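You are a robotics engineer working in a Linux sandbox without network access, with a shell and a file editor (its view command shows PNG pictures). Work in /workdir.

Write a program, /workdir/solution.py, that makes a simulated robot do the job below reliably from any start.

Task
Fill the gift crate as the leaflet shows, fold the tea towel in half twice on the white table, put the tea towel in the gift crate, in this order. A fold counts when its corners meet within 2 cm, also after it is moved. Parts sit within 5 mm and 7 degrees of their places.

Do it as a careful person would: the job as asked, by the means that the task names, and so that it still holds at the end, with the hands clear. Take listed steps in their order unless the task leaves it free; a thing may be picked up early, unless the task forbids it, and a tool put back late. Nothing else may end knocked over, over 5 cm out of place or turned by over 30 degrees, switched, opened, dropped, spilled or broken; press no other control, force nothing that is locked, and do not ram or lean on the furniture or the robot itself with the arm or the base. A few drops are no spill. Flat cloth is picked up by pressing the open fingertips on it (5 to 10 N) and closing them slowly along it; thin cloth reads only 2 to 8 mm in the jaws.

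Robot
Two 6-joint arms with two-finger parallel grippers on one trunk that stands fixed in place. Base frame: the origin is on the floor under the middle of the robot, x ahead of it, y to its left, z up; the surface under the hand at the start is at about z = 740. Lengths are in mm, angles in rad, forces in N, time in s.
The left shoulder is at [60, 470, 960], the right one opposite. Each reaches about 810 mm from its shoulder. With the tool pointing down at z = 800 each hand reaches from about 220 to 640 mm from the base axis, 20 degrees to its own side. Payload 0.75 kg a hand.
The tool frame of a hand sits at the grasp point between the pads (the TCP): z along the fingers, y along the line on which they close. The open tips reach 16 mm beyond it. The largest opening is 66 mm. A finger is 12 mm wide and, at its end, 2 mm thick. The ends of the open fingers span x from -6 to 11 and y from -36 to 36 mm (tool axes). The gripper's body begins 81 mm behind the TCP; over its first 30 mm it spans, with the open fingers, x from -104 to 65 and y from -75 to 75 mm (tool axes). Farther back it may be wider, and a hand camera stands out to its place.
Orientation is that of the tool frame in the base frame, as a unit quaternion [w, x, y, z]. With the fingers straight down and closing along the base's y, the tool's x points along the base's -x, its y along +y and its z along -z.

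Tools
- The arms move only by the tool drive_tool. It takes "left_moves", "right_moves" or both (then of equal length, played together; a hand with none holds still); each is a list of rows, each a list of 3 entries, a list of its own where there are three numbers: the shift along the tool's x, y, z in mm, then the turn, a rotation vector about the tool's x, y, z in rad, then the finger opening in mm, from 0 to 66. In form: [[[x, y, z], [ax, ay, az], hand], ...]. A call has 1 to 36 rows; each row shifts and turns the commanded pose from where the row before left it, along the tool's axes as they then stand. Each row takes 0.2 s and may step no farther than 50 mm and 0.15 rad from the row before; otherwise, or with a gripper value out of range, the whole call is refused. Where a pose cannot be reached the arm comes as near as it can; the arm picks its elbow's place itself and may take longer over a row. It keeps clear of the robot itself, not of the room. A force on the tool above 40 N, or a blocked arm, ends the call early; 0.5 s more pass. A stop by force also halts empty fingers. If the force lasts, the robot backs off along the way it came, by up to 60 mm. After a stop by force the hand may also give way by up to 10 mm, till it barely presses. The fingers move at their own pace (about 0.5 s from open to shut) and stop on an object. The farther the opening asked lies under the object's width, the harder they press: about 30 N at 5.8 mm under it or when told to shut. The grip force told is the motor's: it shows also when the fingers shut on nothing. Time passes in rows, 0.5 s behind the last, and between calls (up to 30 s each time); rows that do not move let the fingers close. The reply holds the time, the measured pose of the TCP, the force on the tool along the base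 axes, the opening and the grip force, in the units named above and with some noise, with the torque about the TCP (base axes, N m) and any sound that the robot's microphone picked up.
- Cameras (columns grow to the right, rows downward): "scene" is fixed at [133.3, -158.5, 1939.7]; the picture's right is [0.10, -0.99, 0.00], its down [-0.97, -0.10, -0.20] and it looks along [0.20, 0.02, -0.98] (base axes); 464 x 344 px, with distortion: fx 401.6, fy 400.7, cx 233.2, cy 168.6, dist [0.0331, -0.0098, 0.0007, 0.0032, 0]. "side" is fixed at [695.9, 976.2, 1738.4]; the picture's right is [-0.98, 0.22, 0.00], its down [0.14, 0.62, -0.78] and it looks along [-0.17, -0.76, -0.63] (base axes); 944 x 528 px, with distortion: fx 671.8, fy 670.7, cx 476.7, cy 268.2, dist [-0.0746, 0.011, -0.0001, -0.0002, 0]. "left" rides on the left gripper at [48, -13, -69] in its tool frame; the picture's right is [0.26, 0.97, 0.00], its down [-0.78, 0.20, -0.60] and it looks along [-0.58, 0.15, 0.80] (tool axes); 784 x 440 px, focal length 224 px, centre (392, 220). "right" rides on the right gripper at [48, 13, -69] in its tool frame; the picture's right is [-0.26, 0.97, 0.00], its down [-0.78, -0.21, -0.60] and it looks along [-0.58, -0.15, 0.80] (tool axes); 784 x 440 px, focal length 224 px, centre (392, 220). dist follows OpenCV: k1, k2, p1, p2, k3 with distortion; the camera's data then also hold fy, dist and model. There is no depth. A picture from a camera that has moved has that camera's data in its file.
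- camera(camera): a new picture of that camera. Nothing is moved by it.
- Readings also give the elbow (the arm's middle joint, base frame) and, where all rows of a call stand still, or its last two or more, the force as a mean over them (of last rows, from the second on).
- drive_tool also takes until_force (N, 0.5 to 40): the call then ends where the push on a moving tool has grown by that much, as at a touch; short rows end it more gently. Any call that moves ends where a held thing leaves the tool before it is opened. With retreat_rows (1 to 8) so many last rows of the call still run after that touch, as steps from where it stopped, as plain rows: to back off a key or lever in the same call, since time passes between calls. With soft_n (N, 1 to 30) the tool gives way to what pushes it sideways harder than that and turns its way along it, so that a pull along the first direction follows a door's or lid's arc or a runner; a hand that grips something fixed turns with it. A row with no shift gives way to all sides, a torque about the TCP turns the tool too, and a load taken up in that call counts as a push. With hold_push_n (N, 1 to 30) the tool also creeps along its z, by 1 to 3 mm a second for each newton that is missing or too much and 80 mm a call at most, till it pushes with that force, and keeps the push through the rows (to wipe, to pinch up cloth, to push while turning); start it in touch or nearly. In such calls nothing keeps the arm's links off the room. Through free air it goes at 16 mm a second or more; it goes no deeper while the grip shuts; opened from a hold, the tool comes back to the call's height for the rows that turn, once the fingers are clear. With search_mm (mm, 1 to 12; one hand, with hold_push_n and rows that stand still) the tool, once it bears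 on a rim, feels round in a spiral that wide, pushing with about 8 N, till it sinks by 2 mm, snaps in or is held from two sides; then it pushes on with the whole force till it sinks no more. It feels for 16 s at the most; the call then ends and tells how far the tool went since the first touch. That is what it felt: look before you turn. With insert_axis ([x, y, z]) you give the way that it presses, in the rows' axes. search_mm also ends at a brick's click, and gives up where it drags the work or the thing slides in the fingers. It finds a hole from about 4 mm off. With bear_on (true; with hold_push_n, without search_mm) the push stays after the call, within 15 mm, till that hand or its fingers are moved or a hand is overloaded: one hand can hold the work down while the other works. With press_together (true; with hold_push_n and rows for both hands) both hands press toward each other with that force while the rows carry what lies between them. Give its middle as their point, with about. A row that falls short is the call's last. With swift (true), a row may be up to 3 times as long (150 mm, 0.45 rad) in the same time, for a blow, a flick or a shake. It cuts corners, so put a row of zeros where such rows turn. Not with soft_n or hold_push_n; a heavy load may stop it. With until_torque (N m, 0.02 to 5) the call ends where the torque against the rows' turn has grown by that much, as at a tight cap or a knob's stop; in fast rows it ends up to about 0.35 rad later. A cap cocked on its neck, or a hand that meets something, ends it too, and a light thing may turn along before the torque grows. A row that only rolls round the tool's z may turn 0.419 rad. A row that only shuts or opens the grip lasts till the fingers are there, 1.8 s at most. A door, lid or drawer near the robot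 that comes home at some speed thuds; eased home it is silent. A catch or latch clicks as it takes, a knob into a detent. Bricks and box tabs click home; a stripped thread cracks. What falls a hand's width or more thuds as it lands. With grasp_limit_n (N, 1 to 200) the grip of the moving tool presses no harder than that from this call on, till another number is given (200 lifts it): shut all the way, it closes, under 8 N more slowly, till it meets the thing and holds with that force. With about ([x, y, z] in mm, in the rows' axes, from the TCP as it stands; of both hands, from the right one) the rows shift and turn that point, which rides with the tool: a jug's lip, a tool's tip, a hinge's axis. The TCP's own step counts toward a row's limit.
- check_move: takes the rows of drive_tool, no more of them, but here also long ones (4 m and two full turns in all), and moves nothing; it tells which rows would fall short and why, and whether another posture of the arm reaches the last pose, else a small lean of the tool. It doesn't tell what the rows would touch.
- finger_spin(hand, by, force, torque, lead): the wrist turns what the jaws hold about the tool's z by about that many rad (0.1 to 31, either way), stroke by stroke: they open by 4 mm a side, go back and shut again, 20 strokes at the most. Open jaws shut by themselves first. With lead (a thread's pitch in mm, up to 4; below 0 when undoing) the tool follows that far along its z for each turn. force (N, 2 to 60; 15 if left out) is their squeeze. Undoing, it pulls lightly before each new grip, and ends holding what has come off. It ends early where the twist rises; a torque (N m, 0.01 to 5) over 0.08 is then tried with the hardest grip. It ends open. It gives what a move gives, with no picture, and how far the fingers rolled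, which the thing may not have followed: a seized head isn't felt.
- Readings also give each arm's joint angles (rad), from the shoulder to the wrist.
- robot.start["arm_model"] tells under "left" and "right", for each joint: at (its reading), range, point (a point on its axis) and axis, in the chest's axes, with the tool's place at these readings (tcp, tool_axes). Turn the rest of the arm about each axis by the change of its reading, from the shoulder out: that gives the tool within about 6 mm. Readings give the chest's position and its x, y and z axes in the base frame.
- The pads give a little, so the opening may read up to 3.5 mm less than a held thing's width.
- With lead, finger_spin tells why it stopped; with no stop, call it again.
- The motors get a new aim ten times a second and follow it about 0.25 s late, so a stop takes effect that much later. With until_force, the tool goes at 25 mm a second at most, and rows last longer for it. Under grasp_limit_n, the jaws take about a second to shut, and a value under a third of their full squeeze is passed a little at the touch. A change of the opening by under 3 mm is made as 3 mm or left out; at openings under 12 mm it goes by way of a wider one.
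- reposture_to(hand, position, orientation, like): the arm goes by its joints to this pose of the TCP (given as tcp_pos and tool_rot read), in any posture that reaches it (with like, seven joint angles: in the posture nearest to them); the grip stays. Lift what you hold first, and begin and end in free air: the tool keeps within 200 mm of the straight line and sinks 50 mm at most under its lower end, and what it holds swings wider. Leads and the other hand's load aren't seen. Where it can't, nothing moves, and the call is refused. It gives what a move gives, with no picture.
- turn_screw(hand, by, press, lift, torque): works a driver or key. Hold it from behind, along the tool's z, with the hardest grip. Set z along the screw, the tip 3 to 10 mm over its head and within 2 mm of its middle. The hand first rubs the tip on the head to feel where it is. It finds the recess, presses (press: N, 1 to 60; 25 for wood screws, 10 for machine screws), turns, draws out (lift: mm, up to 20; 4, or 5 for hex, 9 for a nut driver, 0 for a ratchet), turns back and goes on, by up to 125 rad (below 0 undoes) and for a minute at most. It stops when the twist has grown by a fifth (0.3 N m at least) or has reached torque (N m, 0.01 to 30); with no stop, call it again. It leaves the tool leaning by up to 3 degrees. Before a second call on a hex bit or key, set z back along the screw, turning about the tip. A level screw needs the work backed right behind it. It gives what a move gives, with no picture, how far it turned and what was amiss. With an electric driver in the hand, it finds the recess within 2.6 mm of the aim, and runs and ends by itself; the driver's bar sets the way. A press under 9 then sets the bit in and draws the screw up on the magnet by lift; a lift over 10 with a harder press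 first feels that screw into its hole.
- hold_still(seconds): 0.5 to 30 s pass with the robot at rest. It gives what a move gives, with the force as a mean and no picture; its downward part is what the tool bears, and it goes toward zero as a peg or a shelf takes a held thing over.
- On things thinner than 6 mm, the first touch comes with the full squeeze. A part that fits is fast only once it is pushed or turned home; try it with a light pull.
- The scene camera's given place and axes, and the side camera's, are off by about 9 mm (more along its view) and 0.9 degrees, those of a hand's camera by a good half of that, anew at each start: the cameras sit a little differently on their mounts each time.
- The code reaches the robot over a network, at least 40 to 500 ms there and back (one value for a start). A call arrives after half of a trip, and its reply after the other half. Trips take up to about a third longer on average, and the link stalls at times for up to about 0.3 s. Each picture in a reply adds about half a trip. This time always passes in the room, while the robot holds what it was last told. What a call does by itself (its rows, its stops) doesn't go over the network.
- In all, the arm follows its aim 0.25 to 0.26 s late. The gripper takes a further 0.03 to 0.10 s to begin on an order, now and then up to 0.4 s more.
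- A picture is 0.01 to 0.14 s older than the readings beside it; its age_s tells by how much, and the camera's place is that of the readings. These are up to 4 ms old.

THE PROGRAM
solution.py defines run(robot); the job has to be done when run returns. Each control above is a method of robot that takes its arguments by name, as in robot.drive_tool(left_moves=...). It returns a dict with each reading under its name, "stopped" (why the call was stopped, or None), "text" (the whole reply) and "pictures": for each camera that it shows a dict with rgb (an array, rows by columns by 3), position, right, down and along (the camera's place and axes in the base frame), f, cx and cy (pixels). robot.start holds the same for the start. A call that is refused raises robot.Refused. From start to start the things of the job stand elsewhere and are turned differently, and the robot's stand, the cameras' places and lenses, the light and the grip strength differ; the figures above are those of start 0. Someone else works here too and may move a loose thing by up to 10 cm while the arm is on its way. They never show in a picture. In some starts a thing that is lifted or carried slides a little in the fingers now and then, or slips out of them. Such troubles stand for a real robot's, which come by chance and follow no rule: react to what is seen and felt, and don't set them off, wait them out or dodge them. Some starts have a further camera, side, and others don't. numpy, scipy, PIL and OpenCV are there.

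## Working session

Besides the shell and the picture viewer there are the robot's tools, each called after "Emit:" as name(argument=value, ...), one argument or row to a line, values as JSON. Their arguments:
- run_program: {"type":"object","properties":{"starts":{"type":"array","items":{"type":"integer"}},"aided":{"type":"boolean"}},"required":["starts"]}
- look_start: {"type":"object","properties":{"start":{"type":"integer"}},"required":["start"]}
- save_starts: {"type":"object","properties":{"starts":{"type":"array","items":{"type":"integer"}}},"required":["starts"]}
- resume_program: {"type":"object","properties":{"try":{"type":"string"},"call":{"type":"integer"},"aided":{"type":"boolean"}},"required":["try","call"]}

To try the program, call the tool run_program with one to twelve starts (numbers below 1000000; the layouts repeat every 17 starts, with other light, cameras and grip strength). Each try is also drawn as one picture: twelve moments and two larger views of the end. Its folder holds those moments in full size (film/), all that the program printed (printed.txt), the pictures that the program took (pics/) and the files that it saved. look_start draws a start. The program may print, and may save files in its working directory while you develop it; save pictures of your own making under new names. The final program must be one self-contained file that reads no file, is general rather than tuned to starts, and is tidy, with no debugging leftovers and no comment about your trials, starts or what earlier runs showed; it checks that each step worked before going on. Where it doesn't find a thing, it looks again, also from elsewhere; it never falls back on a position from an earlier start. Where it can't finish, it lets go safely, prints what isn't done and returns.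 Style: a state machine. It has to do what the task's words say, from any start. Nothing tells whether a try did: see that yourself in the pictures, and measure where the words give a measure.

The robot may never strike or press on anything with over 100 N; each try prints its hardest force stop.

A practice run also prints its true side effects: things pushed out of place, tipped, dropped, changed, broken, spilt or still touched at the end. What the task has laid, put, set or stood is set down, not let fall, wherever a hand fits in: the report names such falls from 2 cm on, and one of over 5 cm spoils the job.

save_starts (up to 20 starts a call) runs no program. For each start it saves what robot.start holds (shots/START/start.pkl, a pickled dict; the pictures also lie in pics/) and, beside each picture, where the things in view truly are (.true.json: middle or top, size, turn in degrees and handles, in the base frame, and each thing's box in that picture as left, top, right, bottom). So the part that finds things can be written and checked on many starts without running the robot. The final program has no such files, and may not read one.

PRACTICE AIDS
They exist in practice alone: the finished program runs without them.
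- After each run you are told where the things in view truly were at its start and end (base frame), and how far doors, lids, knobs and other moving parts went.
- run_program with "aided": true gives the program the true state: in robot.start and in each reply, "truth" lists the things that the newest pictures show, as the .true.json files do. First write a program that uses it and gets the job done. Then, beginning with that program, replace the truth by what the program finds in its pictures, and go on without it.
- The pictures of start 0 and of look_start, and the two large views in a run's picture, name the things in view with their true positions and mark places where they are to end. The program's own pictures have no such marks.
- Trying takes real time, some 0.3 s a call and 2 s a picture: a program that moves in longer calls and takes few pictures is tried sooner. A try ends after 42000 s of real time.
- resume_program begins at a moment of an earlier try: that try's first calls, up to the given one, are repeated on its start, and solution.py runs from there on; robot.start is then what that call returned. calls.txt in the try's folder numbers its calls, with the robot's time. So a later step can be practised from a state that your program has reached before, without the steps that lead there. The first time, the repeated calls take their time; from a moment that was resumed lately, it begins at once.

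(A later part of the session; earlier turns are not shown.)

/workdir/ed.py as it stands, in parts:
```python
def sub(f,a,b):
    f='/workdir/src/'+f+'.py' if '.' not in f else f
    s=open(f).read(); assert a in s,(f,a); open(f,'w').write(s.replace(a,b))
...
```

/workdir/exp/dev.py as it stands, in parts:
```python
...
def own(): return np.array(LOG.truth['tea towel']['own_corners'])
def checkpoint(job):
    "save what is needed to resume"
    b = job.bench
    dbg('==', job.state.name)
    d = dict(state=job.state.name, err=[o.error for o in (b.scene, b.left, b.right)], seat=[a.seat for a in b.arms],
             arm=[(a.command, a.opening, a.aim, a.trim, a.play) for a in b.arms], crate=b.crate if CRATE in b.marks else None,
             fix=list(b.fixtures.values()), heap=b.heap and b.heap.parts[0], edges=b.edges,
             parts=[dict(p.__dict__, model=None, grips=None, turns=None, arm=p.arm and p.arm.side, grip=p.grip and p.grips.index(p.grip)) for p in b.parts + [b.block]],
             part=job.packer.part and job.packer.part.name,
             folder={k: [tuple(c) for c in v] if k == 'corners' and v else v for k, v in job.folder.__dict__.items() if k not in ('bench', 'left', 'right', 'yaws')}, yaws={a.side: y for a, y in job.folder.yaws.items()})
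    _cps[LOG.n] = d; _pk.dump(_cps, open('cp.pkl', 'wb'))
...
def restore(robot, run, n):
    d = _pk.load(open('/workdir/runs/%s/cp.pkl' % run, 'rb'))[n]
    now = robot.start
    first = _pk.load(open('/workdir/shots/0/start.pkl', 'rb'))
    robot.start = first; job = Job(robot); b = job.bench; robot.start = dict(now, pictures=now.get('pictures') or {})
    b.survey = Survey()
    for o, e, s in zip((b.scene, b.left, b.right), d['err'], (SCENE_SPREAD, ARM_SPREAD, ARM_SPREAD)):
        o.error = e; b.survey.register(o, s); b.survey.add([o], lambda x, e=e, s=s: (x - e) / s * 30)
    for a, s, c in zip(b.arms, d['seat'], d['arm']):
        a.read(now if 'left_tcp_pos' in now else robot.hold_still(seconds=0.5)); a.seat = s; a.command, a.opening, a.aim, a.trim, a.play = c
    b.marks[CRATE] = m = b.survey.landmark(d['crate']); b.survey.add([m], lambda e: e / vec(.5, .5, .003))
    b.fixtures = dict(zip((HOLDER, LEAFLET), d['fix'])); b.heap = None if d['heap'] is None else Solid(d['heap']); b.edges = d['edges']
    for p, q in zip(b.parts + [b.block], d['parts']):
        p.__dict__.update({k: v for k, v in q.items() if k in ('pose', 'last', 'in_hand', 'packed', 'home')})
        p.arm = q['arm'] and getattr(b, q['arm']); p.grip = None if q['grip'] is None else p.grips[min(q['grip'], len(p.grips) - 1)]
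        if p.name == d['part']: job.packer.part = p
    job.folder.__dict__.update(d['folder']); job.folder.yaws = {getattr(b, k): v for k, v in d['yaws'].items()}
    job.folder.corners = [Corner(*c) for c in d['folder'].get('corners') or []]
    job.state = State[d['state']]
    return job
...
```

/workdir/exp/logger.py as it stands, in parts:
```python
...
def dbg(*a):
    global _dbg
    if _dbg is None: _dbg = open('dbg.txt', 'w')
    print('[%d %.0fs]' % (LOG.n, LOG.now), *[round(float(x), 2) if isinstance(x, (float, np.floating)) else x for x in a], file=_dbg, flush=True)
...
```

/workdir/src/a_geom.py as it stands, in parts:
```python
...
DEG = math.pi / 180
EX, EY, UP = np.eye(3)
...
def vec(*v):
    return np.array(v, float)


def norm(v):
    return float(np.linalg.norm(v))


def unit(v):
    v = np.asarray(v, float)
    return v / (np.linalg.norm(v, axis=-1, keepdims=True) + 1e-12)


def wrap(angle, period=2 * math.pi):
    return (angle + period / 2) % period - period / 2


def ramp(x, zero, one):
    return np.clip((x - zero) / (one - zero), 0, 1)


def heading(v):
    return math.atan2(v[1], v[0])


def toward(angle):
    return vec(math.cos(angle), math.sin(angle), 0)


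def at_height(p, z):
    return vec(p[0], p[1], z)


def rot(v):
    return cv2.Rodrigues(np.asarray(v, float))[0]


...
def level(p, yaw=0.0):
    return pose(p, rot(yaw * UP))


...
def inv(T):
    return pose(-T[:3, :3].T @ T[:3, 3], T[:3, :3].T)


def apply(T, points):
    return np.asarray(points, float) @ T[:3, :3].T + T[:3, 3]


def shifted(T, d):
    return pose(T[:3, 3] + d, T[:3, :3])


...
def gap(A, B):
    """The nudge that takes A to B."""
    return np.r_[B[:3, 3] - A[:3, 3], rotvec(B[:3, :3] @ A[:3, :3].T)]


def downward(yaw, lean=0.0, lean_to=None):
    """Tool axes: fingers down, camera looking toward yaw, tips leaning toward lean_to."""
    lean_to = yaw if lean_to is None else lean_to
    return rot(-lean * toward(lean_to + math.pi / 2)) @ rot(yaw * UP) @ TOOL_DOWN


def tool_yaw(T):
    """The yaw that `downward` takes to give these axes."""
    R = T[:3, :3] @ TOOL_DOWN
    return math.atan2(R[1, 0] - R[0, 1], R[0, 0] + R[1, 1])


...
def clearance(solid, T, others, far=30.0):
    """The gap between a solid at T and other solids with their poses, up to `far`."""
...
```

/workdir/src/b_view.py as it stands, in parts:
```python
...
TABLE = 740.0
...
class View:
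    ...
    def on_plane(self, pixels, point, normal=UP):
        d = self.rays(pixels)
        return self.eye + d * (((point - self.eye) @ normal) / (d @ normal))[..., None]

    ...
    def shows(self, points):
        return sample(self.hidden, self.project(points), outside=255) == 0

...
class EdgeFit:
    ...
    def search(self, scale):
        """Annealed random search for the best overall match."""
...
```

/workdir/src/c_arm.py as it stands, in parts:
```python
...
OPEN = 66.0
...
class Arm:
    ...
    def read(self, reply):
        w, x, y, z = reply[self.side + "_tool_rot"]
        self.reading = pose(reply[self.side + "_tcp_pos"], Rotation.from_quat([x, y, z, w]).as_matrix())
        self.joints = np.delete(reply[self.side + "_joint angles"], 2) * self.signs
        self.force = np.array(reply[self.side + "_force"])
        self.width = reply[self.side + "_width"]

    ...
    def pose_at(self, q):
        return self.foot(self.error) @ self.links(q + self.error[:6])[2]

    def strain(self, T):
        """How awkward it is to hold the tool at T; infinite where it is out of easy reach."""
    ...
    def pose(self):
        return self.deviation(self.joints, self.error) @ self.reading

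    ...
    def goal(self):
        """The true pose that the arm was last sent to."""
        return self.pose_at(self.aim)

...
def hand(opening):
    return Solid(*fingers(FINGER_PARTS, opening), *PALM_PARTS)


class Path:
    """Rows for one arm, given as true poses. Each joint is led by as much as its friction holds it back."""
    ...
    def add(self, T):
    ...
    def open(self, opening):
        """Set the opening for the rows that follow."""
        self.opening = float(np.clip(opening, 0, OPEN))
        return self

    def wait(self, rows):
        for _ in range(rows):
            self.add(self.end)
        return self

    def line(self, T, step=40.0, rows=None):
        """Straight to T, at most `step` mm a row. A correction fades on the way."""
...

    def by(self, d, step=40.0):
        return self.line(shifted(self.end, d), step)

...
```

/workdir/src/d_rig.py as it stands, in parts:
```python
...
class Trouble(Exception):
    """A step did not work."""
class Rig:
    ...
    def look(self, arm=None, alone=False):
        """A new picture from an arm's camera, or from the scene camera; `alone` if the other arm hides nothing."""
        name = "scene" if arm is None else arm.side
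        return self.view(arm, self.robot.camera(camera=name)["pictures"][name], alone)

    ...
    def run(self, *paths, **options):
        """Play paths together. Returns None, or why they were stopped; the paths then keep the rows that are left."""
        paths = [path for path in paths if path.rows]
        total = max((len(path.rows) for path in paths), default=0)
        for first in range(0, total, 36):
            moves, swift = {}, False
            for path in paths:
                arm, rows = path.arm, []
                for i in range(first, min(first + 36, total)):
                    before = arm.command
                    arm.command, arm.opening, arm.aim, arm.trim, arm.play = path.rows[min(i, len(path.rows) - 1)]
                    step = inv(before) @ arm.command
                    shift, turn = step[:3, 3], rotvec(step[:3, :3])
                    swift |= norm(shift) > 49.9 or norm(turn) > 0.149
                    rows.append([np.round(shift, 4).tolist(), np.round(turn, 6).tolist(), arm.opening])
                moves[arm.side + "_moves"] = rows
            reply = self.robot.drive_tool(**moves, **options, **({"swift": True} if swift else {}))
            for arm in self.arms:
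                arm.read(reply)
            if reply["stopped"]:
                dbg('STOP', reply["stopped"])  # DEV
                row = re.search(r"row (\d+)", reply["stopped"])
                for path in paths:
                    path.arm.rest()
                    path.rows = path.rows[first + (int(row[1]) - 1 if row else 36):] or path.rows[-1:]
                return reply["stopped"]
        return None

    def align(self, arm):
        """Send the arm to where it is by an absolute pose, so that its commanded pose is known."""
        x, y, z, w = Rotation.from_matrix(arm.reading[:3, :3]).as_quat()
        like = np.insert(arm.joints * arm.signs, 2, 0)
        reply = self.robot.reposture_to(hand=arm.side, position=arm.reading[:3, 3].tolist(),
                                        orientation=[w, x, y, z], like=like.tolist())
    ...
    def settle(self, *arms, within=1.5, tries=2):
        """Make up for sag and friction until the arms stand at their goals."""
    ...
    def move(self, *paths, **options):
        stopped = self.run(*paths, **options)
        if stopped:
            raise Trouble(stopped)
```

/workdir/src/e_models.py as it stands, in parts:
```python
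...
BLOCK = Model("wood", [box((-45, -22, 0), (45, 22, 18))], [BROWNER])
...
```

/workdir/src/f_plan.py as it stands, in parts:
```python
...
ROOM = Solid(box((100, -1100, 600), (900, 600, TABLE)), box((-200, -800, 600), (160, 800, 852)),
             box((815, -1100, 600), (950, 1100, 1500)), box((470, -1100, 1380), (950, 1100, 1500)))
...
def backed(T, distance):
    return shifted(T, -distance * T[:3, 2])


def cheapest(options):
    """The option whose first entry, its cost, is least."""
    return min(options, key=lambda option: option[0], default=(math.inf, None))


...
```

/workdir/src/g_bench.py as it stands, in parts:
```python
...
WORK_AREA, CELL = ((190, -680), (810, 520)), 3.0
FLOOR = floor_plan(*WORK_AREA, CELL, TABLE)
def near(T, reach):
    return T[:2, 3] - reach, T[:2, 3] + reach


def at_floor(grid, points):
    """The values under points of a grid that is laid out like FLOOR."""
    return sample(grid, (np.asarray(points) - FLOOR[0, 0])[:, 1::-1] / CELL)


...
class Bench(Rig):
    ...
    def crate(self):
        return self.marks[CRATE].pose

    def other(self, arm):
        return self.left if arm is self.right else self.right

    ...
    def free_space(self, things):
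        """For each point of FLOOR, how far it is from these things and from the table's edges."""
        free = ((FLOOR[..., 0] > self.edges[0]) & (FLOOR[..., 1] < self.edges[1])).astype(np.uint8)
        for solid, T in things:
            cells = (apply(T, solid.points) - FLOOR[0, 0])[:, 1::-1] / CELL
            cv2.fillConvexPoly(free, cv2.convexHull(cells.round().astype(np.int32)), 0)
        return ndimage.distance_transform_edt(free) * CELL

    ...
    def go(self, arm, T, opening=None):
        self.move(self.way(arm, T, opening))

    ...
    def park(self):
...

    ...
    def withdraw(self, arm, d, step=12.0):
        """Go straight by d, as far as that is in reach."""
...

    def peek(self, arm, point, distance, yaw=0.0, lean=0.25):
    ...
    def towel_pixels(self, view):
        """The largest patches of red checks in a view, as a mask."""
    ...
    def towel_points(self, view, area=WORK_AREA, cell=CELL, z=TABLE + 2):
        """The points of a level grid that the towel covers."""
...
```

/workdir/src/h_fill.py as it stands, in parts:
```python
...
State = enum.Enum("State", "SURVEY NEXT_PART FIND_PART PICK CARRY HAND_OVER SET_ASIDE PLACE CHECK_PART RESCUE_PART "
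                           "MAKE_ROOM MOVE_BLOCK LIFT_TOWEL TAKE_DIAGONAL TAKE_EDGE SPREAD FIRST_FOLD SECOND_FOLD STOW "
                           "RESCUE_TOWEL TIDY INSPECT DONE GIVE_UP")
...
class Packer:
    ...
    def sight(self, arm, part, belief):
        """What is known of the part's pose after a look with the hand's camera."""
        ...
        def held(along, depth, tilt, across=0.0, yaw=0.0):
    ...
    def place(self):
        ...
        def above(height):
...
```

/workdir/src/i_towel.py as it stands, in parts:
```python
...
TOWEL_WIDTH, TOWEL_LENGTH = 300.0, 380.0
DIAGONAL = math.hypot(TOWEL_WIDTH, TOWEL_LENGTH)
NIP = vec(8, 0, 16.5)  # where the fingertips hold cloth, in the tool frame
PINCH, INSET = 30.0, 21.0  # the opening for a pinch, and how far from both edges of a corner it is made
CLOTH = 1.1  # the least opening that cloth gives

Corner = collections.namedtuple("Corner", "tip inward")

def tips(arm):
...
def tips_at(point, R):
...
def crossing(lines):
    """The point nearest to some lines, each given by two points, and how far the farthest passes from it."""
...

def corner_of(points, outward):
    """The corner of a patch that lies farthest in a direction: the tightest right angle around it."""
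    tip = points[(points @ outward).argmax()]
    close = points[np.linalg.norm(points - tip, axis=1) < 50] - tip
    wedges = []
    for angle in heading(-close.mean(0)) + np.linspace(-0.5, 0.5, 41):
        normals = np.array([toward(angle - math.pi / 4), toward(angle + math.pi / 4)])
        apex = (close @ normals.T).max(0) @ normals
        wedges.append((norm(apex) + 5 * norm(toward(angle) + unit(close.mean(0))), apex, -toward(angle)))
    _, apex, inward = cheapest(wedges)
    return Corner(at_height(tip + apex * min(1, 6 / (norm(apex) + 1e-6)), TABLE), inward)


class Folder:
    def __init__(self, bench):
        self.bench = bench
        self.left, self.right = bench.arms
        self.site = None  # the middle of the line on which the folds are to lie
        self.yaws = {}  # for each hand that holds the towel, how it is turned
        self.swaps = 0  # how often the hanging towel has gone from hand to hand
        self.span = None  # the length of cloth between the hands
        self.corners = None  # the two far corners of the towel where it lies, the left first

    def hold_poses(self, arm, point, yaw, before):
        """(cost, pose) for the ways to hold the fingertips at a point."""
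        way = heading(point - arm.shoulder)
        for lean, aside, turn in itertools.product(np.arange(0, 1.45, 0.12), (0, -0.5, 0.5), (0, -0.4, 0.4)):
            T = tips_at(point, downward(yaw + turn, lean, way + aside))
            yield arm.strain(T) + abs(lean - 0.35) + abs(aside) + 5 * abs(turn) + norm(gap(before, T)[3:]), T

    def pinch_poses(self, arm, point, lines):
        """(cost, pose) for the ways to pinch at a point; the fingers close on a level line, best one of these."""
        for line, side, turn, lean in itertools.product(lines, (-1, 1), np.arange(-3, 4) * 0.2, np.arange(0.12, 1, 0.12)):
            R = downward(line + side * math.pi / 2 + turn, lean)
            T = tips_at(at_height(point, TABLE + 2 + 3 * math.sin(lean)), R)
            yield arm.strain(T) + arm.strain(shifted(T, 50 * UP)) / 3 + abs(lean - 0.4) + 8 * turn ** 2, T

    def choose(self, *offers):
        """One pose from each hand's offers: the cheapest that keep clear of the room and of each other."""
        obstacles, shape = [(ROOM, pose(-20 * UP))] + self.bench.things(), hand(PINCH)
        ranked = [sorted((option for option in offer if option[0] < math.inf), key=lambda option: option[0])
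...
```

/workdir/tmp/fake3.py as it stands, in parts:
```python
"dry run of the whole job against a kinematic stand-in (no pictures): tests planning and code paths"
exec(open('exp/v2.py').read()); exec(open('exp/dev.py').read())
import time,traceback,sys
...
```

View /workdir/tmp/a.png

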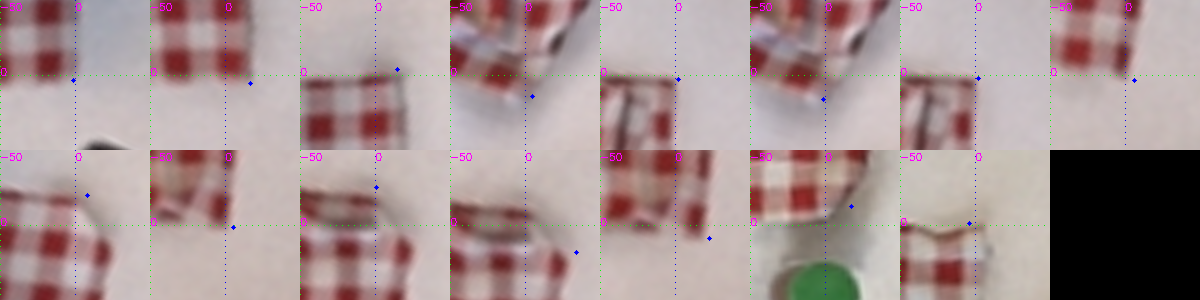

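```bash
cd /workdir
cp src/i_towel.py tmp/i_towel_old.py
python3 - <<'E'
s=open('src/i_towel.py').read()
head=s[:s.index('def corner_of')].replace('"tip inward")','"tip inward blunt", defaults=[0.0])')
new='''def corner_of(points, outward):
    """The corner of a patch that lies farthest in a direction: the tightest right angle around it."""
    tip = points[(points @ outward).argmax()]
    close = points[np.linalg.norm(points - tip, axis=1) < 60] - tip
    wedges = []
    for angle in heading(-close.mean(0)) + np.linspace(-0.5, 0.5, 41):
        normals = np.array([toward(angle - math.pi / 4), toward(angle + math.pi / 4)])
        apex = (close @ normals.T).max(0) @ normals
        wedges.append((norm(apex) + 5 * norm(toward(angle) + unit(close.mean(0))), apex, -toward(angle)))
    _, apex, inward = cheapest(wedges)
    return Corner(at_height(tip + apex * min(1, 6 / (norm(apex) + 1e-6)), TABLE), inward, norm(apex))


def squared(left, right):
    """The two corners of an edge, each pointing as that edge demands."""
    along = unit(left.tip - right.tip)
    return [corner._replace(inward=unit(np.cross(along, UP) - side * along)) for corner, side in ((left, 1), (right, -1))]


def lie_flat(corners, width):
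    """Whether the corners of an edge are sharp and as far apart as they should be."""
    return abs(norm(corners[0].tip - corners[1].tip) - width) < 22 and max(corner.blunt for corner in corners) < 19


class Hands:
    """The two hands as they deal with cloth."""

    def __init__(self, bench):
        self.bench = bench
        self.left, self.right = bench.arms
        self.yaws = {}  # for each hand that holds the towel, how it is turned

    def hold_poses(self, arm, point, yaw, before):
        """(cost, pose) for the ways to hold the fingertips at a point."""
        way = heading(point - arm.shoulder)
        for lean, to, turn in itertools.product(np.arange(0, 1.45, 0.12), (way, way - 0.5, way + 0.5, yaw), (0, -0.4, 0.4)):
            T = tips_at(point, downward(yaw + turn, lean, to))
            yield arm.strain(T) + abs(lean - 0.35) + 5 * abs(turn) + 2 * norm(gap(before, T)[3:]), T

    def pinch_poses(self, arm, point, yaws):
        """(cost, pose) for the ways to put both fingertips on the table around a point, best at one of the yaws."""
        for yaw, turn, lean in itertools.product(yaws, np.arange(-3, 4) * 0.2, np.arange(0.12, 1, 0.12)):
            T = tips_at(at_height(point, TABLE + 2 + 3 * math.sin(lean)), downward(yaw + turn, lean))
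            yield arm.strain(T) + arm.strain(shifted(T, 50 * UP)) / 3 + abs(lean - 0.4) + 8 * turn ** 2, T

    def choose(self, offers):
        """One pose from each arm's offers: the cheapest that keep clear of the room and of the other hand."""
        shape = hand(PINCH)
        obstacles = [(ROOM, pose(-20 * UP))] + self.bench.things()
        obstacles += [(shape, arm.pose) for arm in self.bench.arms if arm not in offers]
        ranked = [sorted((option for option in offer if option[0] < math.inf), key=lambda option: option[0])
                  for offer in offers.values()]
        clear = [itertools.islice((option for option in options if clearance(shape, option[1], obstacles, 13) > 12), 40)
                 for options in ranked]
        for choice in sorted(itertools.product(*clear), key=lambda choice: sum(cost for cost, _ in choice)):
            first, *others = poses = [T for _, T in choice]
            if clearance(shape, first, [(shape, T) for T in others]) > 24:
                return dict(zip(offers, poses))
        raise Trouble("the hands cannot get there")

    def play(self, *paths):
        """Cloth that shifts in the fingers may stop a call, so go on for as long as they still feel it."""
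        for _ in range(8):
            stopped = self.bench.run(*paths)
            if any(arm.width < CLOTH for arm in self.yaws):
                raise Trouble("it has left the fingers")
            if not stopped:
                return
            if "left the tool" not in stopped:
                break
        raise Trouble(stopped)

    def draw(self, *stops, step=28.0, rest=0):
        """Take the hands that hold the towel through stops, each a point for every such hand, the left first."""
        paths = [Path(arm) for arm in self.bench.arms if arm in self.yaws]
        for points in stops:
            begins = [apply(path.end, NIP) for path in paths]
            turns = [wrap(self.yaws[path.arm] - tool_yaw(path.end)) for path in paths]
            legs = math.ceil(max(*map(norm, np.subtract(points, begins) / 150), *map(abs, turns)) + 0.01)
            for left in np.linspace(1, 0, legs + 1)[1:]:
                goals = self.choose({path.arm: self.hold_poses(path.arm, point + left * (begin - point),
                                                               self.yaws[path.arm] - left * turn, path.end)
                                     for path, point, begin, turn in zip(paths, points, begins, turns)})
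                glide(paths, goals, step)
        self.play(*(path.wait(rest) for path in paths))
        dbg('  drew', [path.arm.width for path in paths], *[tips(path.arm).round() for path in paths], '|', *own())  # DEV

    def press_on(self, goals, depth, openings, slide=(0, 0, 0)):
        """Press the fingertips on the cloth, take the fingers slowly through some openings, and lift."""
        self.play(*glide([Path(arm) for arm in goals], {arm: shifted(T, 16 * UP) for arm, T in goals.items()}, 16))
        self.bench.settle(*goals, tries=1)
        [self.bench.look(arm) for arm in goals if arm in self.yaws]  # DEV
        self.yaws = {arm: yaw for arm, yaw in self.yaws.items() if arm not in goals}
        # A soft arm pushes straight down when it is sent down and back.
        paths = [Path(arm).line(T, 5).by(depth * (0.57 * unit(at_height(arm.shoulder - T[:3, 3], 0)) - UP), 5)
                 for arm, T in goals.items()]
        for path, opening in itertools.product(paths, openings):
            path.open(opening).by(np.divide(slide, len(openings)) - 0.1 * UP)
        with contextlib.suppress(Trouble):  # thick cloth may push back too hard
            self.play(*paths)
        self.play(*(Path(arm).open(openings[-1]).wait(1) for arm in goals if abs(arm.width - openings[-1]) > 9))
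        dbg('  pressed', *[(arm.width, (tips(arm) - apply(T, NIP)).round(), round(arm.force[2])) for arm, T in goals.items()], *own())  # DEV
        self.play(*(Path(arm).line(shifted(T, slide), 10).by(30 * UP, 10) for arm, T in goals.items()))

    def pinch(self, jobs, opening=PINCH, depth=7.0, slide=(0, 0, 0)):
        """Pinch the cloth up. `jobs` gives each arm a point and some yaws. Gives the poses of the pinches."""
        goals = self.choose({arm: self.pinch_poses(arm, *job) for arm, job in jobs.items()})
        dbg('  pinch', *[(arm.side, apply(T, NIP).round(), round(tool_yaw(T) / DEG), round(math.acos(-T[2, 2]) / DEG)) for arm, T in goals.items()])  # DEV
        for arm, T in reversed(goals.items()):
            self.bench.go(arm, shifted(T, 55 * UP), opening)
        self.press_on(goals, depth, [*np.arange(opening - 4, 13, -4), 0], slide)
        self.yaws.update({arm: tool_yaw(T) for arm, T in goals.items() if arm.width > CLOTH})
        [self.bench.look(arm) for arm in goals]; dbg('  lifted', [arm.width for arm in goals], *own())  # DEV
        return goals

    def release(self, *arms):
        self.yaws = {arm: yaw for arm, yaw in self.yaws.items() if arm not in arms}
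        away = {arm: unit(UP - 2 * arm.goal[:3, 2]) for arm in arms}
        self.play(*(Path(arm).open(PINCH).wait(1).by(24 * away[arm], 8).by(45 * away[arm], 25) for arm in arms))

    def stretch(self, most):
        """Move the hands apart until the cloth holds them back, or are `most` apart. Gives the length between them."""
        def apart(poses):
            return apply(poses[0], NIP) - apply(poses[1], NIP)
        lags = []
        while True:
            told = apart([arm.goal for arm in self.bench.arms])
            span = norm(apart([arm.pose for arm in self.bench.arms]))
            lags.append(norm(told) - span)
            if norm(told) > most - 5 or lags[-1] > min(lags) + 10:
                dbg('  stretch', span, np.round(lags), self.left.force, self.right.force, *own())  # DEV
                return span
            more = min(22, most - norm(told)) / 2
            self.play(*(Path(arm).by(arm.outward * more * unit(told)) for arm in self.bench.arms))

    def facing(self, arm, point, distance, aside, lean):
        """A pose with the fingertips some way before a point in the air, about `aside` from the arm's own way."""
        offers = []
        for turn, more in itertools.product((0, -0.2, 0.2, -0.4, 0.4), (0, -0.15, 0.15, -0.3, 0.3)):
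            way = heading(point - arm.shoulder) - arm.outward * aside + turn
            T = tips_at(point - distance * toward(way), downward(way, lean + more))
            offers.append((arm.strain(T) + 5 * abs(turn) + 5 * abs(more), T))
        return self.choose({arm: offers})[arm]

    def lowest_in(self, arm, guess):
        """The eye of a hand's camera, and the point beside a guess in whose line the towel's lowest corner hangs."""
        view = self.bench.look(arm)
        rows, columns = np.nonzero(self.bench.towel_pixels(view))
        points = view.on_plane(np.c_[columns, rows], guess, at_height(guess - view.eye, 0))
        points = points[np.linalg.norm((points - guess)[:, :2], axis=1) < 150]
        if len(points) < 100:
            raise Trouble("it does not hang from the hand")
        return view.eye, points[np.linalg.norm(points - points[points[:, 2].argmin()], axis=1) < 32].mean(0)

    def catch(self, holder, taker):
        """Take the lowest corner of the hanging towel, found from three sides. Tells whether that worked."""
        bench, sights = self.bench, []
        point = at_height(tips(holder), TABLE + 170)
        for distance, rise, aside, lean in ((170, 30, 0, 0.8), (110, 40, -0.55, 0.8), (110, 40, 0.55, 0.8), (60, 0, 0.55, 1.2)):
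            bench.go(taker, self.facing(taker, point + rise * UP, distance, aside, lean), OPEN)
            sights.append(self.lowest_in(taker, point))
            point, miss = crossing(sights[-3:]) if len(sights) > 1 else (sights[0][1], 0)
            if norm((point - tips(holder))[:2]) > 150 or point[2] < TABLE + 60:
                return False
        dbg('  lowest', point.round(), miss, 'true', (min(own(), key=lambda c: c[2]) - point).round())  # DEV
        T = backed(tips_at(point, taker.goal[:3, :3]), -12)
        if miss > 15 or taker.strain(T) == math.inf:
            return False
        self.play(Path(taker).line(T, 15))
        bench.settle(taker, within=3, tries=1)
        self.play(Path(taker).open(0).wait(1))
        bench.look(taker); dbg('  caught', taker.width, *own())  # DEV
        if taker.width < CLOTH:
            self.play(Path(taker).open(OPEN).line(backed(T, 80), 30))
            return False
        self.yaws[taker] = tool_yaw(T)
        return True


def glide(paths, goals, step):
    """Extend paths in step with each other: the fingertips go straight while the wrists turn evenly."""
    rows = math.ceil(max(norm(gap(path.end, goals[path.arm]) * (1, 1, 1, 150, 150, 150)) for path in paths) / step + 0.01)
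    return [path.glide(goals[path.arm], NIP, rows) for path in paths]


class Folder(Hands):
    def __init__(self, bench):
        super().__init__(bench)
        self.site = None  # the middle of the line on which the corners are to lie, along the table's near edge
        self.swaps = self.flips = 0  # how often the towel has gone from hand to hand, and from end to end
        self.span = None  # the length of cloth between the hands
        self.corners = None  # the two near corners of the towel where it lies, the left first
        self.grips = {}  # for each hand that has pinched a flat corner, its pose in that corner's frame, and its opening

    def abreast(self, x, y, height, apart=None):
        return [self.site + (x, y + side * (apart or self.span) / 2, height) for side in (1, -1)]

    def farthest(self, x, y):
        """How far, up to x, both hands can go beyond the site."""
        x = min(x, 580 - self.site[0])
        while max(norm((point - arm.shoulder)[:2]) for arm, point in zip(self.bench.arms, self.abreast(x, y, 0))) > 700:
            x -= 10
        return x

    def patch(self, view):
        points = self.bench.towel_points(view)
        if len(points) < 300:
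            raise Trouble("the towel is not to be seen")
        return points

    def corner_in(self, view, expected, reach=110.0):
        """The corner that a view shows near an expected one, and whether all around its tip is in sight."""
        points = self.bench.towel_points(view, near(pose(expected.tip), reach + 12), 1.0)
        if len(points) < 300:
            return expected, False
        found = corner_of(points, -expected.inward)
        around = found.tip + [6 * toward(angle) for angle in range(6)]
        clear = view.shows(around).all() and abs(found.tip - expected.tip).max() < reach
        blur = 1.3 * norm(found.tip - view.eye) / view.focal[0]
        found = found._replace(tip=found.tip + blur * found.inward)
        dbg('  corner', view.arm and view.arm.side, clear, found.tip[:2].round(), round(heading(found.inward) / DEG), round(found.blunt), 'true', (min(own(), key=lambda c: norm(c - found.tip)) - found.tip).round())  # DEV
        return found, clear

    def find_corner(self, arm, corner, reach=110.0):
        """Look closely for the corner that is expected to lie like this one."""
        seen = corner
        for distance in (200, 300, 220):
            view = self.bench.peek(arm, seen.tip, distance, lean=0.2)
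            seen, clear = self.corner_in(view, Corner(seen.tip, corner.inward), reach)
            if clear:
                return seen
        raise Trouble("a corner is not to be seen")

    def make_room(self):
        """Choose where to fold, and move the empty block off that place."""
        bench = self.bench
        x = bench.edges[0] + 40
        fixed, loose = (ndimage.distance_transform_edt(bench.free_space(things)[FLOOR[:, 0, 0] > x - 35] > 0) * CELL
                        for things in (bench.things(bench.block), [(BLOCK, bench.block.pose)]))

        def margin(room, y):
            return room[:round(270 / CELL), abs(FLOOR[0, :, 1] - y) < TOWEL_WIDTH / 2].min()

        def cost(y):
            stretch = norm(self.right.shoulder[:2] - (x + TOWEL_LENGTH / 2, y - TOWEL_WIDTH / 2))
            return (abs(y - 100) / 150 + 4 * ramp(stretch, 640, 720) ** 2
                    + 6 * ramp(margin(fixed, y), 70, 10) ** 2 + 2 * ramp(margin(loose, y), 60, 25))
        y = min(range(30, 260, 10), key=cost)
        self.site = vec(x, y, TABLE)
        dbg('site', self.site, margin(fixed, y), margin(loose, y))  # DEV
        return State.MOVE_BLOCK if margin(loose, y) < 30 else State.LIFT_TOWEL

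    def lift_towel(self):
        """Take the heap by the part that sticks out most."""
        bench = self.bench
        bench.park()
        middle = self.patch(bench.look()).mean(0)
        arm = self.left if middle[1] > 0 else self.right
        self.swaps, self.flips, self.grips = 0, 0, {}
        for attempt in range(4):
            points = self.patch(bench.peek(arm, middle - 30 * EX, 330, lean=0.05))
            middle = points.mean(0)
            room = at_floor(bench.free_space(bench.things()), points)
            end = points[np.argmax(np.linalg.norm(points - middle, axis=1) + 3 * np.minimum(room, 25)
                                   - 0.3 * np.linalg.norm(points - arm.shoulder, axis=1))]
            inward = unit(points[np.linalg.norm(points - end, axis=1) < 50].mean(0) - end)
            bench.heap = None
            self.pinch({arm: (end + (26 + 8 * attempt) * inward, range(6))}, 40 + 8 * attempt, 4 + 2 * attempt)
            if self.yaws:
                self.draw([at_height(middle, TABLE + 220)], step=35)
                return State.TAKE_DIAGONAL
        raise Trouble("the fingers do not catch it")

    def take_diagonal(self):
        """Let the towel hang from one hand and take its lowest corner with the other, until they hold a diagonal."""
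        bench = self.bench
        (holder,) = self.yaws
        taker, x, y = bench.other(holder), 360 - self.site[0], 50 - self.site[1]
        self.yaws[holder] = -holder.outward
        self.draw([self.site + (x, y, DIAGONAL + 105)], step=35)
        self.swaps += 1
        if self.swaps > 5 or not any(self.catch(holder, taker) for _ in range(4)):
            raise Trouble("the fingers do not catch it")
        self.draw(self.abreast(x, y, 330, min(norm(tips(holder) - tips(taker)) - 25, DIAGONAL - 80)), step=35)
        self.span = self.stretch(DIAGONAL - 45) - 15
        if self.span > TOWEL_LENGTH - 10 and (taker is self.right or self.swaps > 1):
            return State.TAKE_EDGE
        slope = self.span / 2.2 * unit((0, 1, -holder.outward))
        self.draw([self.site + (x, y, 280) + side * slope for side in (1, -1)], step=35)
        self.release(holder)
        bench.withdraw(holder, vec(0, 120 * holder.outward, 40), 40)
        return State.TAKE_DIAGONAL

    def lay(self, y, hanging):
        """Let the towel down in front of the table and draw it over the edge, so that its end trails flat.

        Gives a view from above."""
        gap_x = max(-110, 180 - self.site[0])
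        far = self.farthest(0.8 * hanging, y)
        height = hanging * (math.sqrt(0.02 + 1.35 * (1 - far / hanging)) - 0.14)
        self.draw(self.abreast(0, y, hanging + 45), step=32)
        self.draw(self.abreast(gap_x, y, hanging + 40), step=14, rest=4)
        self.draw(self.abreast(gap_x, y, hanging - 45), step=20)
        self.bench.look()  # DEV
        self.draw(self.abreast(20, y, height), self.abreast(far, y, height), step=22)
        for _ in range(3):
            view = self.bench.look()
            lack = self.site[0] - np.percentile(self.patch(view)[:, 0], 0.2)
            dbg('  laid', far, height, lack)  # DEV
            if lack < 20 or height > hanging - 70:
                break
            height += min(lack, 45)
            self.draw(self.abreast(far, y, height), step=15)
        return view

    def lay_end(self, y, width, hanging):
        """Lay the lower end of the hanging towel down, and find its corners. Tells whether they lie flat."""
        view = self.lay(y, hanging)
        x = np.percentile(self.patch(view)[:, 0], 3) - self.site[0]
        seen = [self.corner_in(view, corner) for corner in squared(*(Corner(tip, EX) for tip in self.abreast(x, y, 0, width)))]
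        self.corners = squared(*(corner for corner, _ in seen))
        return lie_flat(self.corners, width)

    def take_edge(self):
        """Held along its diagonal, the towel trails its other two corners over the table. Pinch the right one."""
        y = self.span / 2 - 130
        points = self.patch(self.lay(y, TOWEL_WIDTH * TOWEL_LENGTH / DIAGONAL))
        inward = unit((1, 0.4, 0))
        peak = Corner(points[(points @ inward).argmin()], inward)
        self.draw([vec(tips(self.left)[0], self.site[1] + 175, TABLE + 45), tips(self.right)])
        self.release(self.left)
        for extra in (0, 6, 12):
            peak = self.find_corner(self.left, Corner(peak.tip, inward), 60)
            yaws = heading(peak.inward) + vec(-135, -45, 45, 135) * DEG
            self.pinch({self.left: (peak.tip + (INSET + extra / 2) * math.sqrt(2) * peak.inward, yaws)}, PINCH + extra)
            if self.left in self.yaws:
                break
        else:
            raise Trouble("the fingers do not catch it")
        self.yaws = {self.left: max(-1.6, self.yaws[self.left] - 0.8), self.right: 0.9}
        self.draw([at_height(tips(arm), TABLE + 200) for arm in self.bench.arms], self.abreast(100, 0, TOWEL_LENGTH, 205))
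        self.span = self.stretch(TOWEL_WIDTH - 30) - 10
        return State.SPREAD

    def spread(self):
        """Lay the towel's lower end down. Unless all four corners are fit for the fold, take it by that end next."""
        if self.lay_end(0, TOWEL_WIDTH, TOWEL_LENGTH - 15) and self.grips:
            return State.FIRST_FOLD
        far = self.farthest(240, 0)
        self.draw(self.abreast(far, 0, 70), self.abreast(far - 35, 0, 22))
        self.release(*self.bench.arms)
        self.flips += 1
        if self.flips > 4 or abs(norm(self.corners[0].tip - self.corners[1].tip) - TOWEL_WIDTH + 30) > 70:
            raise Trouble("it does not lie flat")
        return State.TAKE_END

    def take_corners(self, corners, yaws, opening=PINCH, depth=7.0):
        """Pinch the two corners of an edge, with a wider bite where that fails, and note how they are held."""
        for wide in (opening, opening + 6, opening + 12):
            inset = (INSET + (wide - PINCH) / 2) * math.sqrt(2)
            todo = {arm: corner for arm, corner in zip(self.bench.arms, corners) if arm not in self.yaws}
            goals = self.pinch({arm: (corner.tip + inset * corner.inward, [yaws[arm]]) for arm, corner in todo.items()}, wide, depth)
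            for arm, corner in todo.items():
                self.grips[arm] = inv(level(corner.tip, heading(corner.inward))) @ goals[arm], wide
            if len(self.yaws) == 2:
                self.span = norm(tips(self.left) - tips(self.right)) - 3
                return
            corners = [corner if arm in self.yaws else self.find_corner(arm, corner, 60)
                       for arm, corner in zip(self.bench.arms, corners)]
        raise Trouble("the fingers do not catch it")

    def meet_corners(self, corners):
        """Set the held corners down on these, and open the fingers under pressure, which smooths the pinches out."""
        wanted = {arm: level(corner.tip, heading(corner.inward)) @ self.grips[arm][0]
                  for arm, corner in zip(self.bench.arms, corners)}
        apart = apply(wanted[self.left], NIP) - apply(wanted[self.right], NIP)
        excess = max(0, norm(apart) - self.span - 5) / 2 * unit(apart)
        goals = self.choose({arm: self.pinch_poses(arm, apply(T, NIP) - arm.outward * excess, [tool_yaw(T)])
                             for arm, T in wanted.items()})
        dbg('  meet', *[(apply(T, NIP).round(), round(tool_yaw(T) / DEG), round(math.acos(-T[2, 2]) / DEG)) for arm, T in goals.items()], norm(excess))  # DEV
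        self.press_on(goals, 3.0, np.linspace(14, min(wide for _, wide in self.grips.values()) + 3, 5))
        self.play(*(Path(arm).line(backed(arm.goal, 50), 25) for arm in goals))
        [self.bench.look(arm) for arm in goals]; dbg('FOLDED', *own(), gaps())  # DEV

    def take_end(self):
        corners = squared(*map(self.find_corner, self.bench.arms, self.corners))
        across = heading(corners[0].tip - corners[1].tip)
        self.take_corners(corners, {self.left: across - math.pi, self.right: across})
        if not lie_flat(corners, TOWEL_WIDTH):
            self.grips = {}
        self.draw(self.abreast(90, 0, 250), self.abreast(80, 0, TOWEL_LENGTH + 10), step=32)
        return State.SPREAD

    def fold(self, width, length):
        """Bring the held corners onto those that lie, and check the size of what is left."""
        bench, hanging = self.bench, length / 2
        middle = (self.corners[0].tip + self.corners[1].tip) / 2 - self.site
        self.draw(self.abreast(self.farthest(middle[0] + 0.9 * hanging, middle[1]), middle[1], 0.6 * hanging),
                  self.abreast(middle[0] + 80, middle[1], 55), step=18)
        seen = [self.corner_in(bench.look(arm), corner, 22) for arm, corner in zip(bench.arms, self.corners)]
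        self.corners = squared(*(close if clear else rough for (close, clear), rough in zip(seen, self.corners)))
        self.meet_corners(self.corners)
        [bench.peek(arm, corner.tip, 130, lean=0.1) and bench.move(bench.aside(arm)) for arm, corner in zip(bench.arms[::-1], self.corners[::-1])]  # DEV
        bench.park()
        sides = sorted(cv2.minAreaRect(self.patch(bench.look())[:, :2].astype(np.float32))[1])
        dbg('  sides', sides)  # DEV
        if abs(np.subtract(sides, (hanging, width))).max() > 28:
            raise Trouble("the fold is not even")

    def first_fold(self):
        self.fold(TOWEL_WIDTH, TOWEL_LENGTH)
        return State.TURN_TOWEL

    def turn_towel(self):
        """Lift the folded towel by its right end, and give it a quarter turn in the air."""
        bench, (left, right) = self.bench, self.corners
        spine = Corner(right.tip + unit(left.inward + right.inward) * TOWEL_LENGTH / 2, -left.inward)
        across = heading(left.tip - right.tip)
        for opening, depth in ((40, 16), (50, 20), (50, 24)):
            right, spine = ends = squared(*(self.find_corner(self.right, corner) for corner in (right, spine)))
            self.take_corners(ends, {self.left: across - math.pi, self.right: across}, opening, depth)
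            self.draw([tips(self.left) + (25, 45, 45), tips(self.right)], step=15)
            below = bench.towel_points(bench.look(), near(pose(right.tip + 14 * right.inward), 12), 1.0)
            dbg('  left behind', len(below))  # DEV
            if len(below) < 150:
                break
            self.meet_corners(ends)
            bench.move(bench.aside(self.left))
        else:
            raise Trouble("the fingers catch only one layer")
        middle = (right.tip + spine.tip) / 2 + (0, 110, TOWEL_WIDTH + 25)
        half = self.span / 2 * unit(right.tip - spine.tip)
        for turn in (0, *[(math.pi / 2 - heading(half) % (2 * math.pi)) / 3] * 3):
            self.yaws, half = {arm: yaw + turn for arm, yaw in self.yaws.items()}, rot(turn * UP) @ half
            self.draw([middle + half, middle - half])
        return State.SECOND_FOLD

    def second_fold(self):
        y = max(-55, 20 - self.site[1])
        for _ in range(2):
            if self.lay_end(y, TOWEL_LENGTH / 2 - 6, TOWEL_WIDTH - 20):
                break
        self.fold(TOWEL_LENGTH / 2, TOWEL_WIDTH)
        return State.STOW

    def stow(self):
        """Take the folded towel by its spine, and draw it over the rim into the crate."""
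        bench, arm = self.bench, self.right
        away = unit(self.corners[0].inward + self.corners[1].inward)
        middle = (self.corners[0].tip + self.corners[1].tip) / 2 + TOWEL_WIDTH / 4 * away
        for depth in (2, 5, 8):
            points = self.patch(bench.peek(arm, middle - 40 * unit(at_height(middle - arm.shoulder, 0)), 300, lean=0.1))
            middle = points.mean(0)
            spine = middle + np.percentile((points - middle) @ away, 99.5) * away
            self.pinch({arm: (spine - 14 * away, [heading(away) + math.pi / 2])}, 46, depth, -16 * away)
            if self.yaws:
                break
        else:
            raise Trouble("the fingers do not catch it")
        self.draw([middle + 150 * UP], [middle + 230 * UP], step=22)
        self.yaws[arm] += wrap(heading(bench.crate[:3, 1]) - heading(away) + 1.2, math.pi) - 1.2
        bench.look(arm); bench.peek(self.left, middle + 140 * UP, 350, lean=1.0)  # DEV
        self.draw([apply(bench.crate, (0, -160, 230))], step=22, rest=3)
        self.draw(*([apply(bench.crate, (0, y, z))] for y, z in ((-160, 160), (-90, 130), (-20, 70), (22, 30))), step=16)
        bench.look(arm)  # DEV
        self.release(arm)
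        bench.peek(arm, apply(bench.crate, (0, -30, 0)), 260); dbg('STOWED', *apply(inv(bench.crate), own()).round(), gaps())  # DEV
        return State.RETURN_BLOCK

    def rescue_towel(self):
        """Put down what the hands still hold, and begin anew."""
        self.yaws = {arm: yaw for arm, yaw in self.yaws.items() if arm.width > CLOTH}
        for arm in self.bench.arms:
            if arm not in self.yaws:
                self.release(arm)
                self.bench.move(self.bench.aside(arm))
        if self.yaws:
            apart = 140 if len(self.yaws) > 1 else 1
            self.draw(*(self.abreast(x, -30, z, apart)[:len(self.yaws)] for x, z in ((170, 400), (150, 250), (40, 45))))
            self.release(*self.yaws)
        return State.LIFT_TOWEL
'''
# glide before the classes
g=new[new.index('def glide'):new.index('class Folder')]
new=new.replace(g,'').replace('class Hands:',g+'class Hands:')
open('src/i_towel.py','w').write(head+new)
from ed import *
sub('src/c_arm.py','''    def by(self, d''','''    def glide(self, T, point, rows):
        """To T with a point of the tool going straight, and the joints turning about evenly."""
        q0, q1, begin, end = *map(self.arm.joints_for, (self.end, T)), apply(self.end, point), apply(T, point)
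        for s in np.arange(1, rows + 1) / rows:
            turned = self.arm.pose_at(q0 + (q1 - q0) * s)
            self.trim = self.trim * (1 - 0.8 * ramp(norm(end - begin), 70, 130)) ** (1 / rows)
            self.add(shifted(turned, begin + (end - begin) * s - apply(turned, point)))
        return self

    def by(self, d''')
sub('src/d_rig.py','''                return reply["stopped"]
''','''                return reply["stopped"]
            if "out of reach" in reply["text"]:
                dbg('STOP', re.search(".*out of reach.*", reply["text"])[0])  # DEV
                for path in paths:
                    self.align(path.arm)
                if any(norm(gap(path.end, path.arm.pose)[:3]) > 20 for path in paths):
                    return "it is out of reach"
''')
sub('exp/dev.py','def checkpoint','''def gaps(): C = own(); return [int(norm(C[i] - C[j])) for i, j in ((0, 3), (1, 2), (0, 1), (2, 3), (0, 2), (1, 3))]
def checkpoint''')
sub('exp/dev.py',"('bench', 'left', 'right', 'yaws')}","('bench', 'left', 'right', 'yaws', 'grips')}, grips={a.side: y for a, y in job.folder.grips.items()}")
sub('exp/dev.py',"    job.state = State","    job.folder.grips = {getattr(b, k): v for k, v in d.get('grips', {}).items()}\n    job.state = State")
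E
sed -n 1,32p src/a_geom.py; cat src/h_fill.py
```

```text
import collections
import contextlib
import copy
import enum
import functools
import itertools
import math
import re

import cv2
import numpy as np
from scipy import ndimage
from scipy.optimize import least_squares
from scipy.spatial import ConvexHull
from scipy.spatial.transform import Rotation

cv2.setNumThreads(1)

# --------------------------------------------------------------------------
# Geometry. Poses are 4x4 matrices, lengths mm, angles rad.
# --------------------------------------------------------------------------

DEG = math.pi / 180
EX, EY, UP = np.eye(3)
TOOL_DOWN = np.diag([-1.0, 1.0, -1.0])


def vec(*v):
    return np.array(v, float)


def norm(v):


# --------------------------------------------------------------------------
# Filling the crate. Each step returns the state that follows it.
# --------------------------------------------------------------------------

State = enum.Enum("State", "SURVEY NEXT_PART FIND_PART PICK CARRY HAND_OVER SET_ASIDE PLACE CHECK_PART RESCUE_PART "
                           "MAKE_ROOM MOVE_BLOCK LIFT_TOWEL TAKE_DIAGONAL TAKE_EDGE SPREAD FIRST_FOLD SECOND_FOLD STOW "
                           "RESCUE_TOWEL TIDY INSPECT DONE GIVE_UP")
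HOPS = [(0, 0), (2.7, 0), (2.7, 180), (2.7, 65), (2.7, -115), (2.7, -65), (2.7, 115), (5, 0), (5, 180)]  # mm, degrees


class Packer:
    def __init__(self, bench):
        self.bench = bench
        self.left, self.right = bench.arms
        self.part = None

    def survey(self):
        """Find all the things, and calibrate the arms and the scene camera on them."""
        bench = self.bench
        for arm in bench.arms:
            bench.align(arm)
        bench.park()
        above = bench.look()
        finders = {DIVIDER_IN_BLOCK: find_divider, FULL_HOLDER: find_holder, LEAFLET: find_leaflet}
        finders.update({jar: functools.partial(find_jar, jar) for jar in JARS.values()})
        for model, find in finders.items():
            fit = find(above, *WORK_AREA)
            bench.mark(model, *((above, fit) if fit else bench.search(find)))
        self.note_places(above)
        bench.locate_crate()
        bench.move(bench.aside(self.right))
        view, fit = bench.acquire(self.left, DIVIDER_IN_BLOCK, find_divider, 300)
        bench.sighted(view, bench.marks[DIVIDER_IN_BLOCK], fit)
        bench.recognise(view, FULL_HOLDER, 7, 0.03)
        bench.observe(bench.peek(self.left, fit.pose[:3, 3], 260, 0.9, 0.5), DIVIDER_IN_BLOCK)
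        for yaw, lean in ((-1.6, 0.3), (-0.9, 0.0)):
            bench.go(self.left, pose((400, 80, 930), downward(yaw, lean)))
            bench.observe(bench.look(self.left), CRATE)
        self.note_places(above)
        return State.NEXT_PART

    def note_places(self, above):
        bench = self.bench
        above.T = above.placed(bench.scene.error)
        bench.edges = table_edges(above)
        bench.block.pose, holder = bench.marks[DIVIDER_IN_BLOCK].pose, bench.marks[FULL_HOLDER].pose
        bench.fixtures.update({HOLDER: holder, LEAFLET: bench.marks[LEAFLET].pose})
        for part in bench.parts:
            if part.model is DIVIDER:
                part.pose = bench.block.pose @ IN_BLOCK
            else:
                part.pose = holder @ IN_HOLDER[part.name] if part.name in IN_HOLDER else bench.marks[part.model].pose
        heap = bench.towel_points(above, cell=7, z=TABLE + 20) - 20 * UP
        bench.heap = Solid(np.vstack([heap, (heap + heap.mean(0)) / 2 + 55 * UP])) if len(heap) else None
        dbg('places', *[err(p, p.pose)[:2] for p in bench.parts], vec(*bench.edges), bench.marks[LEAFLET].pose[:2, 3], heap.mean(0))  # DEV

    def next_part(self):
        self.part = next((part for part in self.bench.parts if not part.packed), None)
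        if self.part is None:
            return State.MAKE_ROOM
        return State.FIND_PART if self.part.pose is None else State.PICK

    def find_part(self):
        part = self.part
        if part.retries == 0: raise RuntimeError("lost")
        part.pose = part.last
        return State.PICK

    def rescue_part(self):
        """After a mishap: rise clear, and go on with the part if it is still held."""
        bench, part = self.bench, self.part
        if part.arm is not None and not part.grip.fits(part.arm.width):
            part.last, part.arm = part.arm.pose @ part.in_hand, None
        elif part.pose is not None:
            part.last, part.pose = part.pose, None
        for arm in bench.arms:
            if arm is not part.arm:
                bench.squeeze(arm, max(arm.opening, arm.width + 10))
                bench.withdraw(arm, 45 * -arm.goal[:3, 2])
        if part.arm is None:
            return State.FIND_PART
        bench.withdraw(part.arm, 45 * UP)
        bench.check_load(part)
        return State.CARRY

    def ways(self, arm, part, T, placing=False):
        return accesses(arm, part, T, self.bench.obstacles(part), placing)

    def placings(self, part):
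        return self.ways(self.right, part, self.bench.crate @ part.home, True)

    def best_pick(self, part, T, placings):
        """(cost, arm, grip, turned pose) for the best way to get a part from T into the crate without setting it down."""
        direct = cheapest((pick[0] + placing[0], self.right, *pick[1:]) for pick in self.ways(self.right, part, T)
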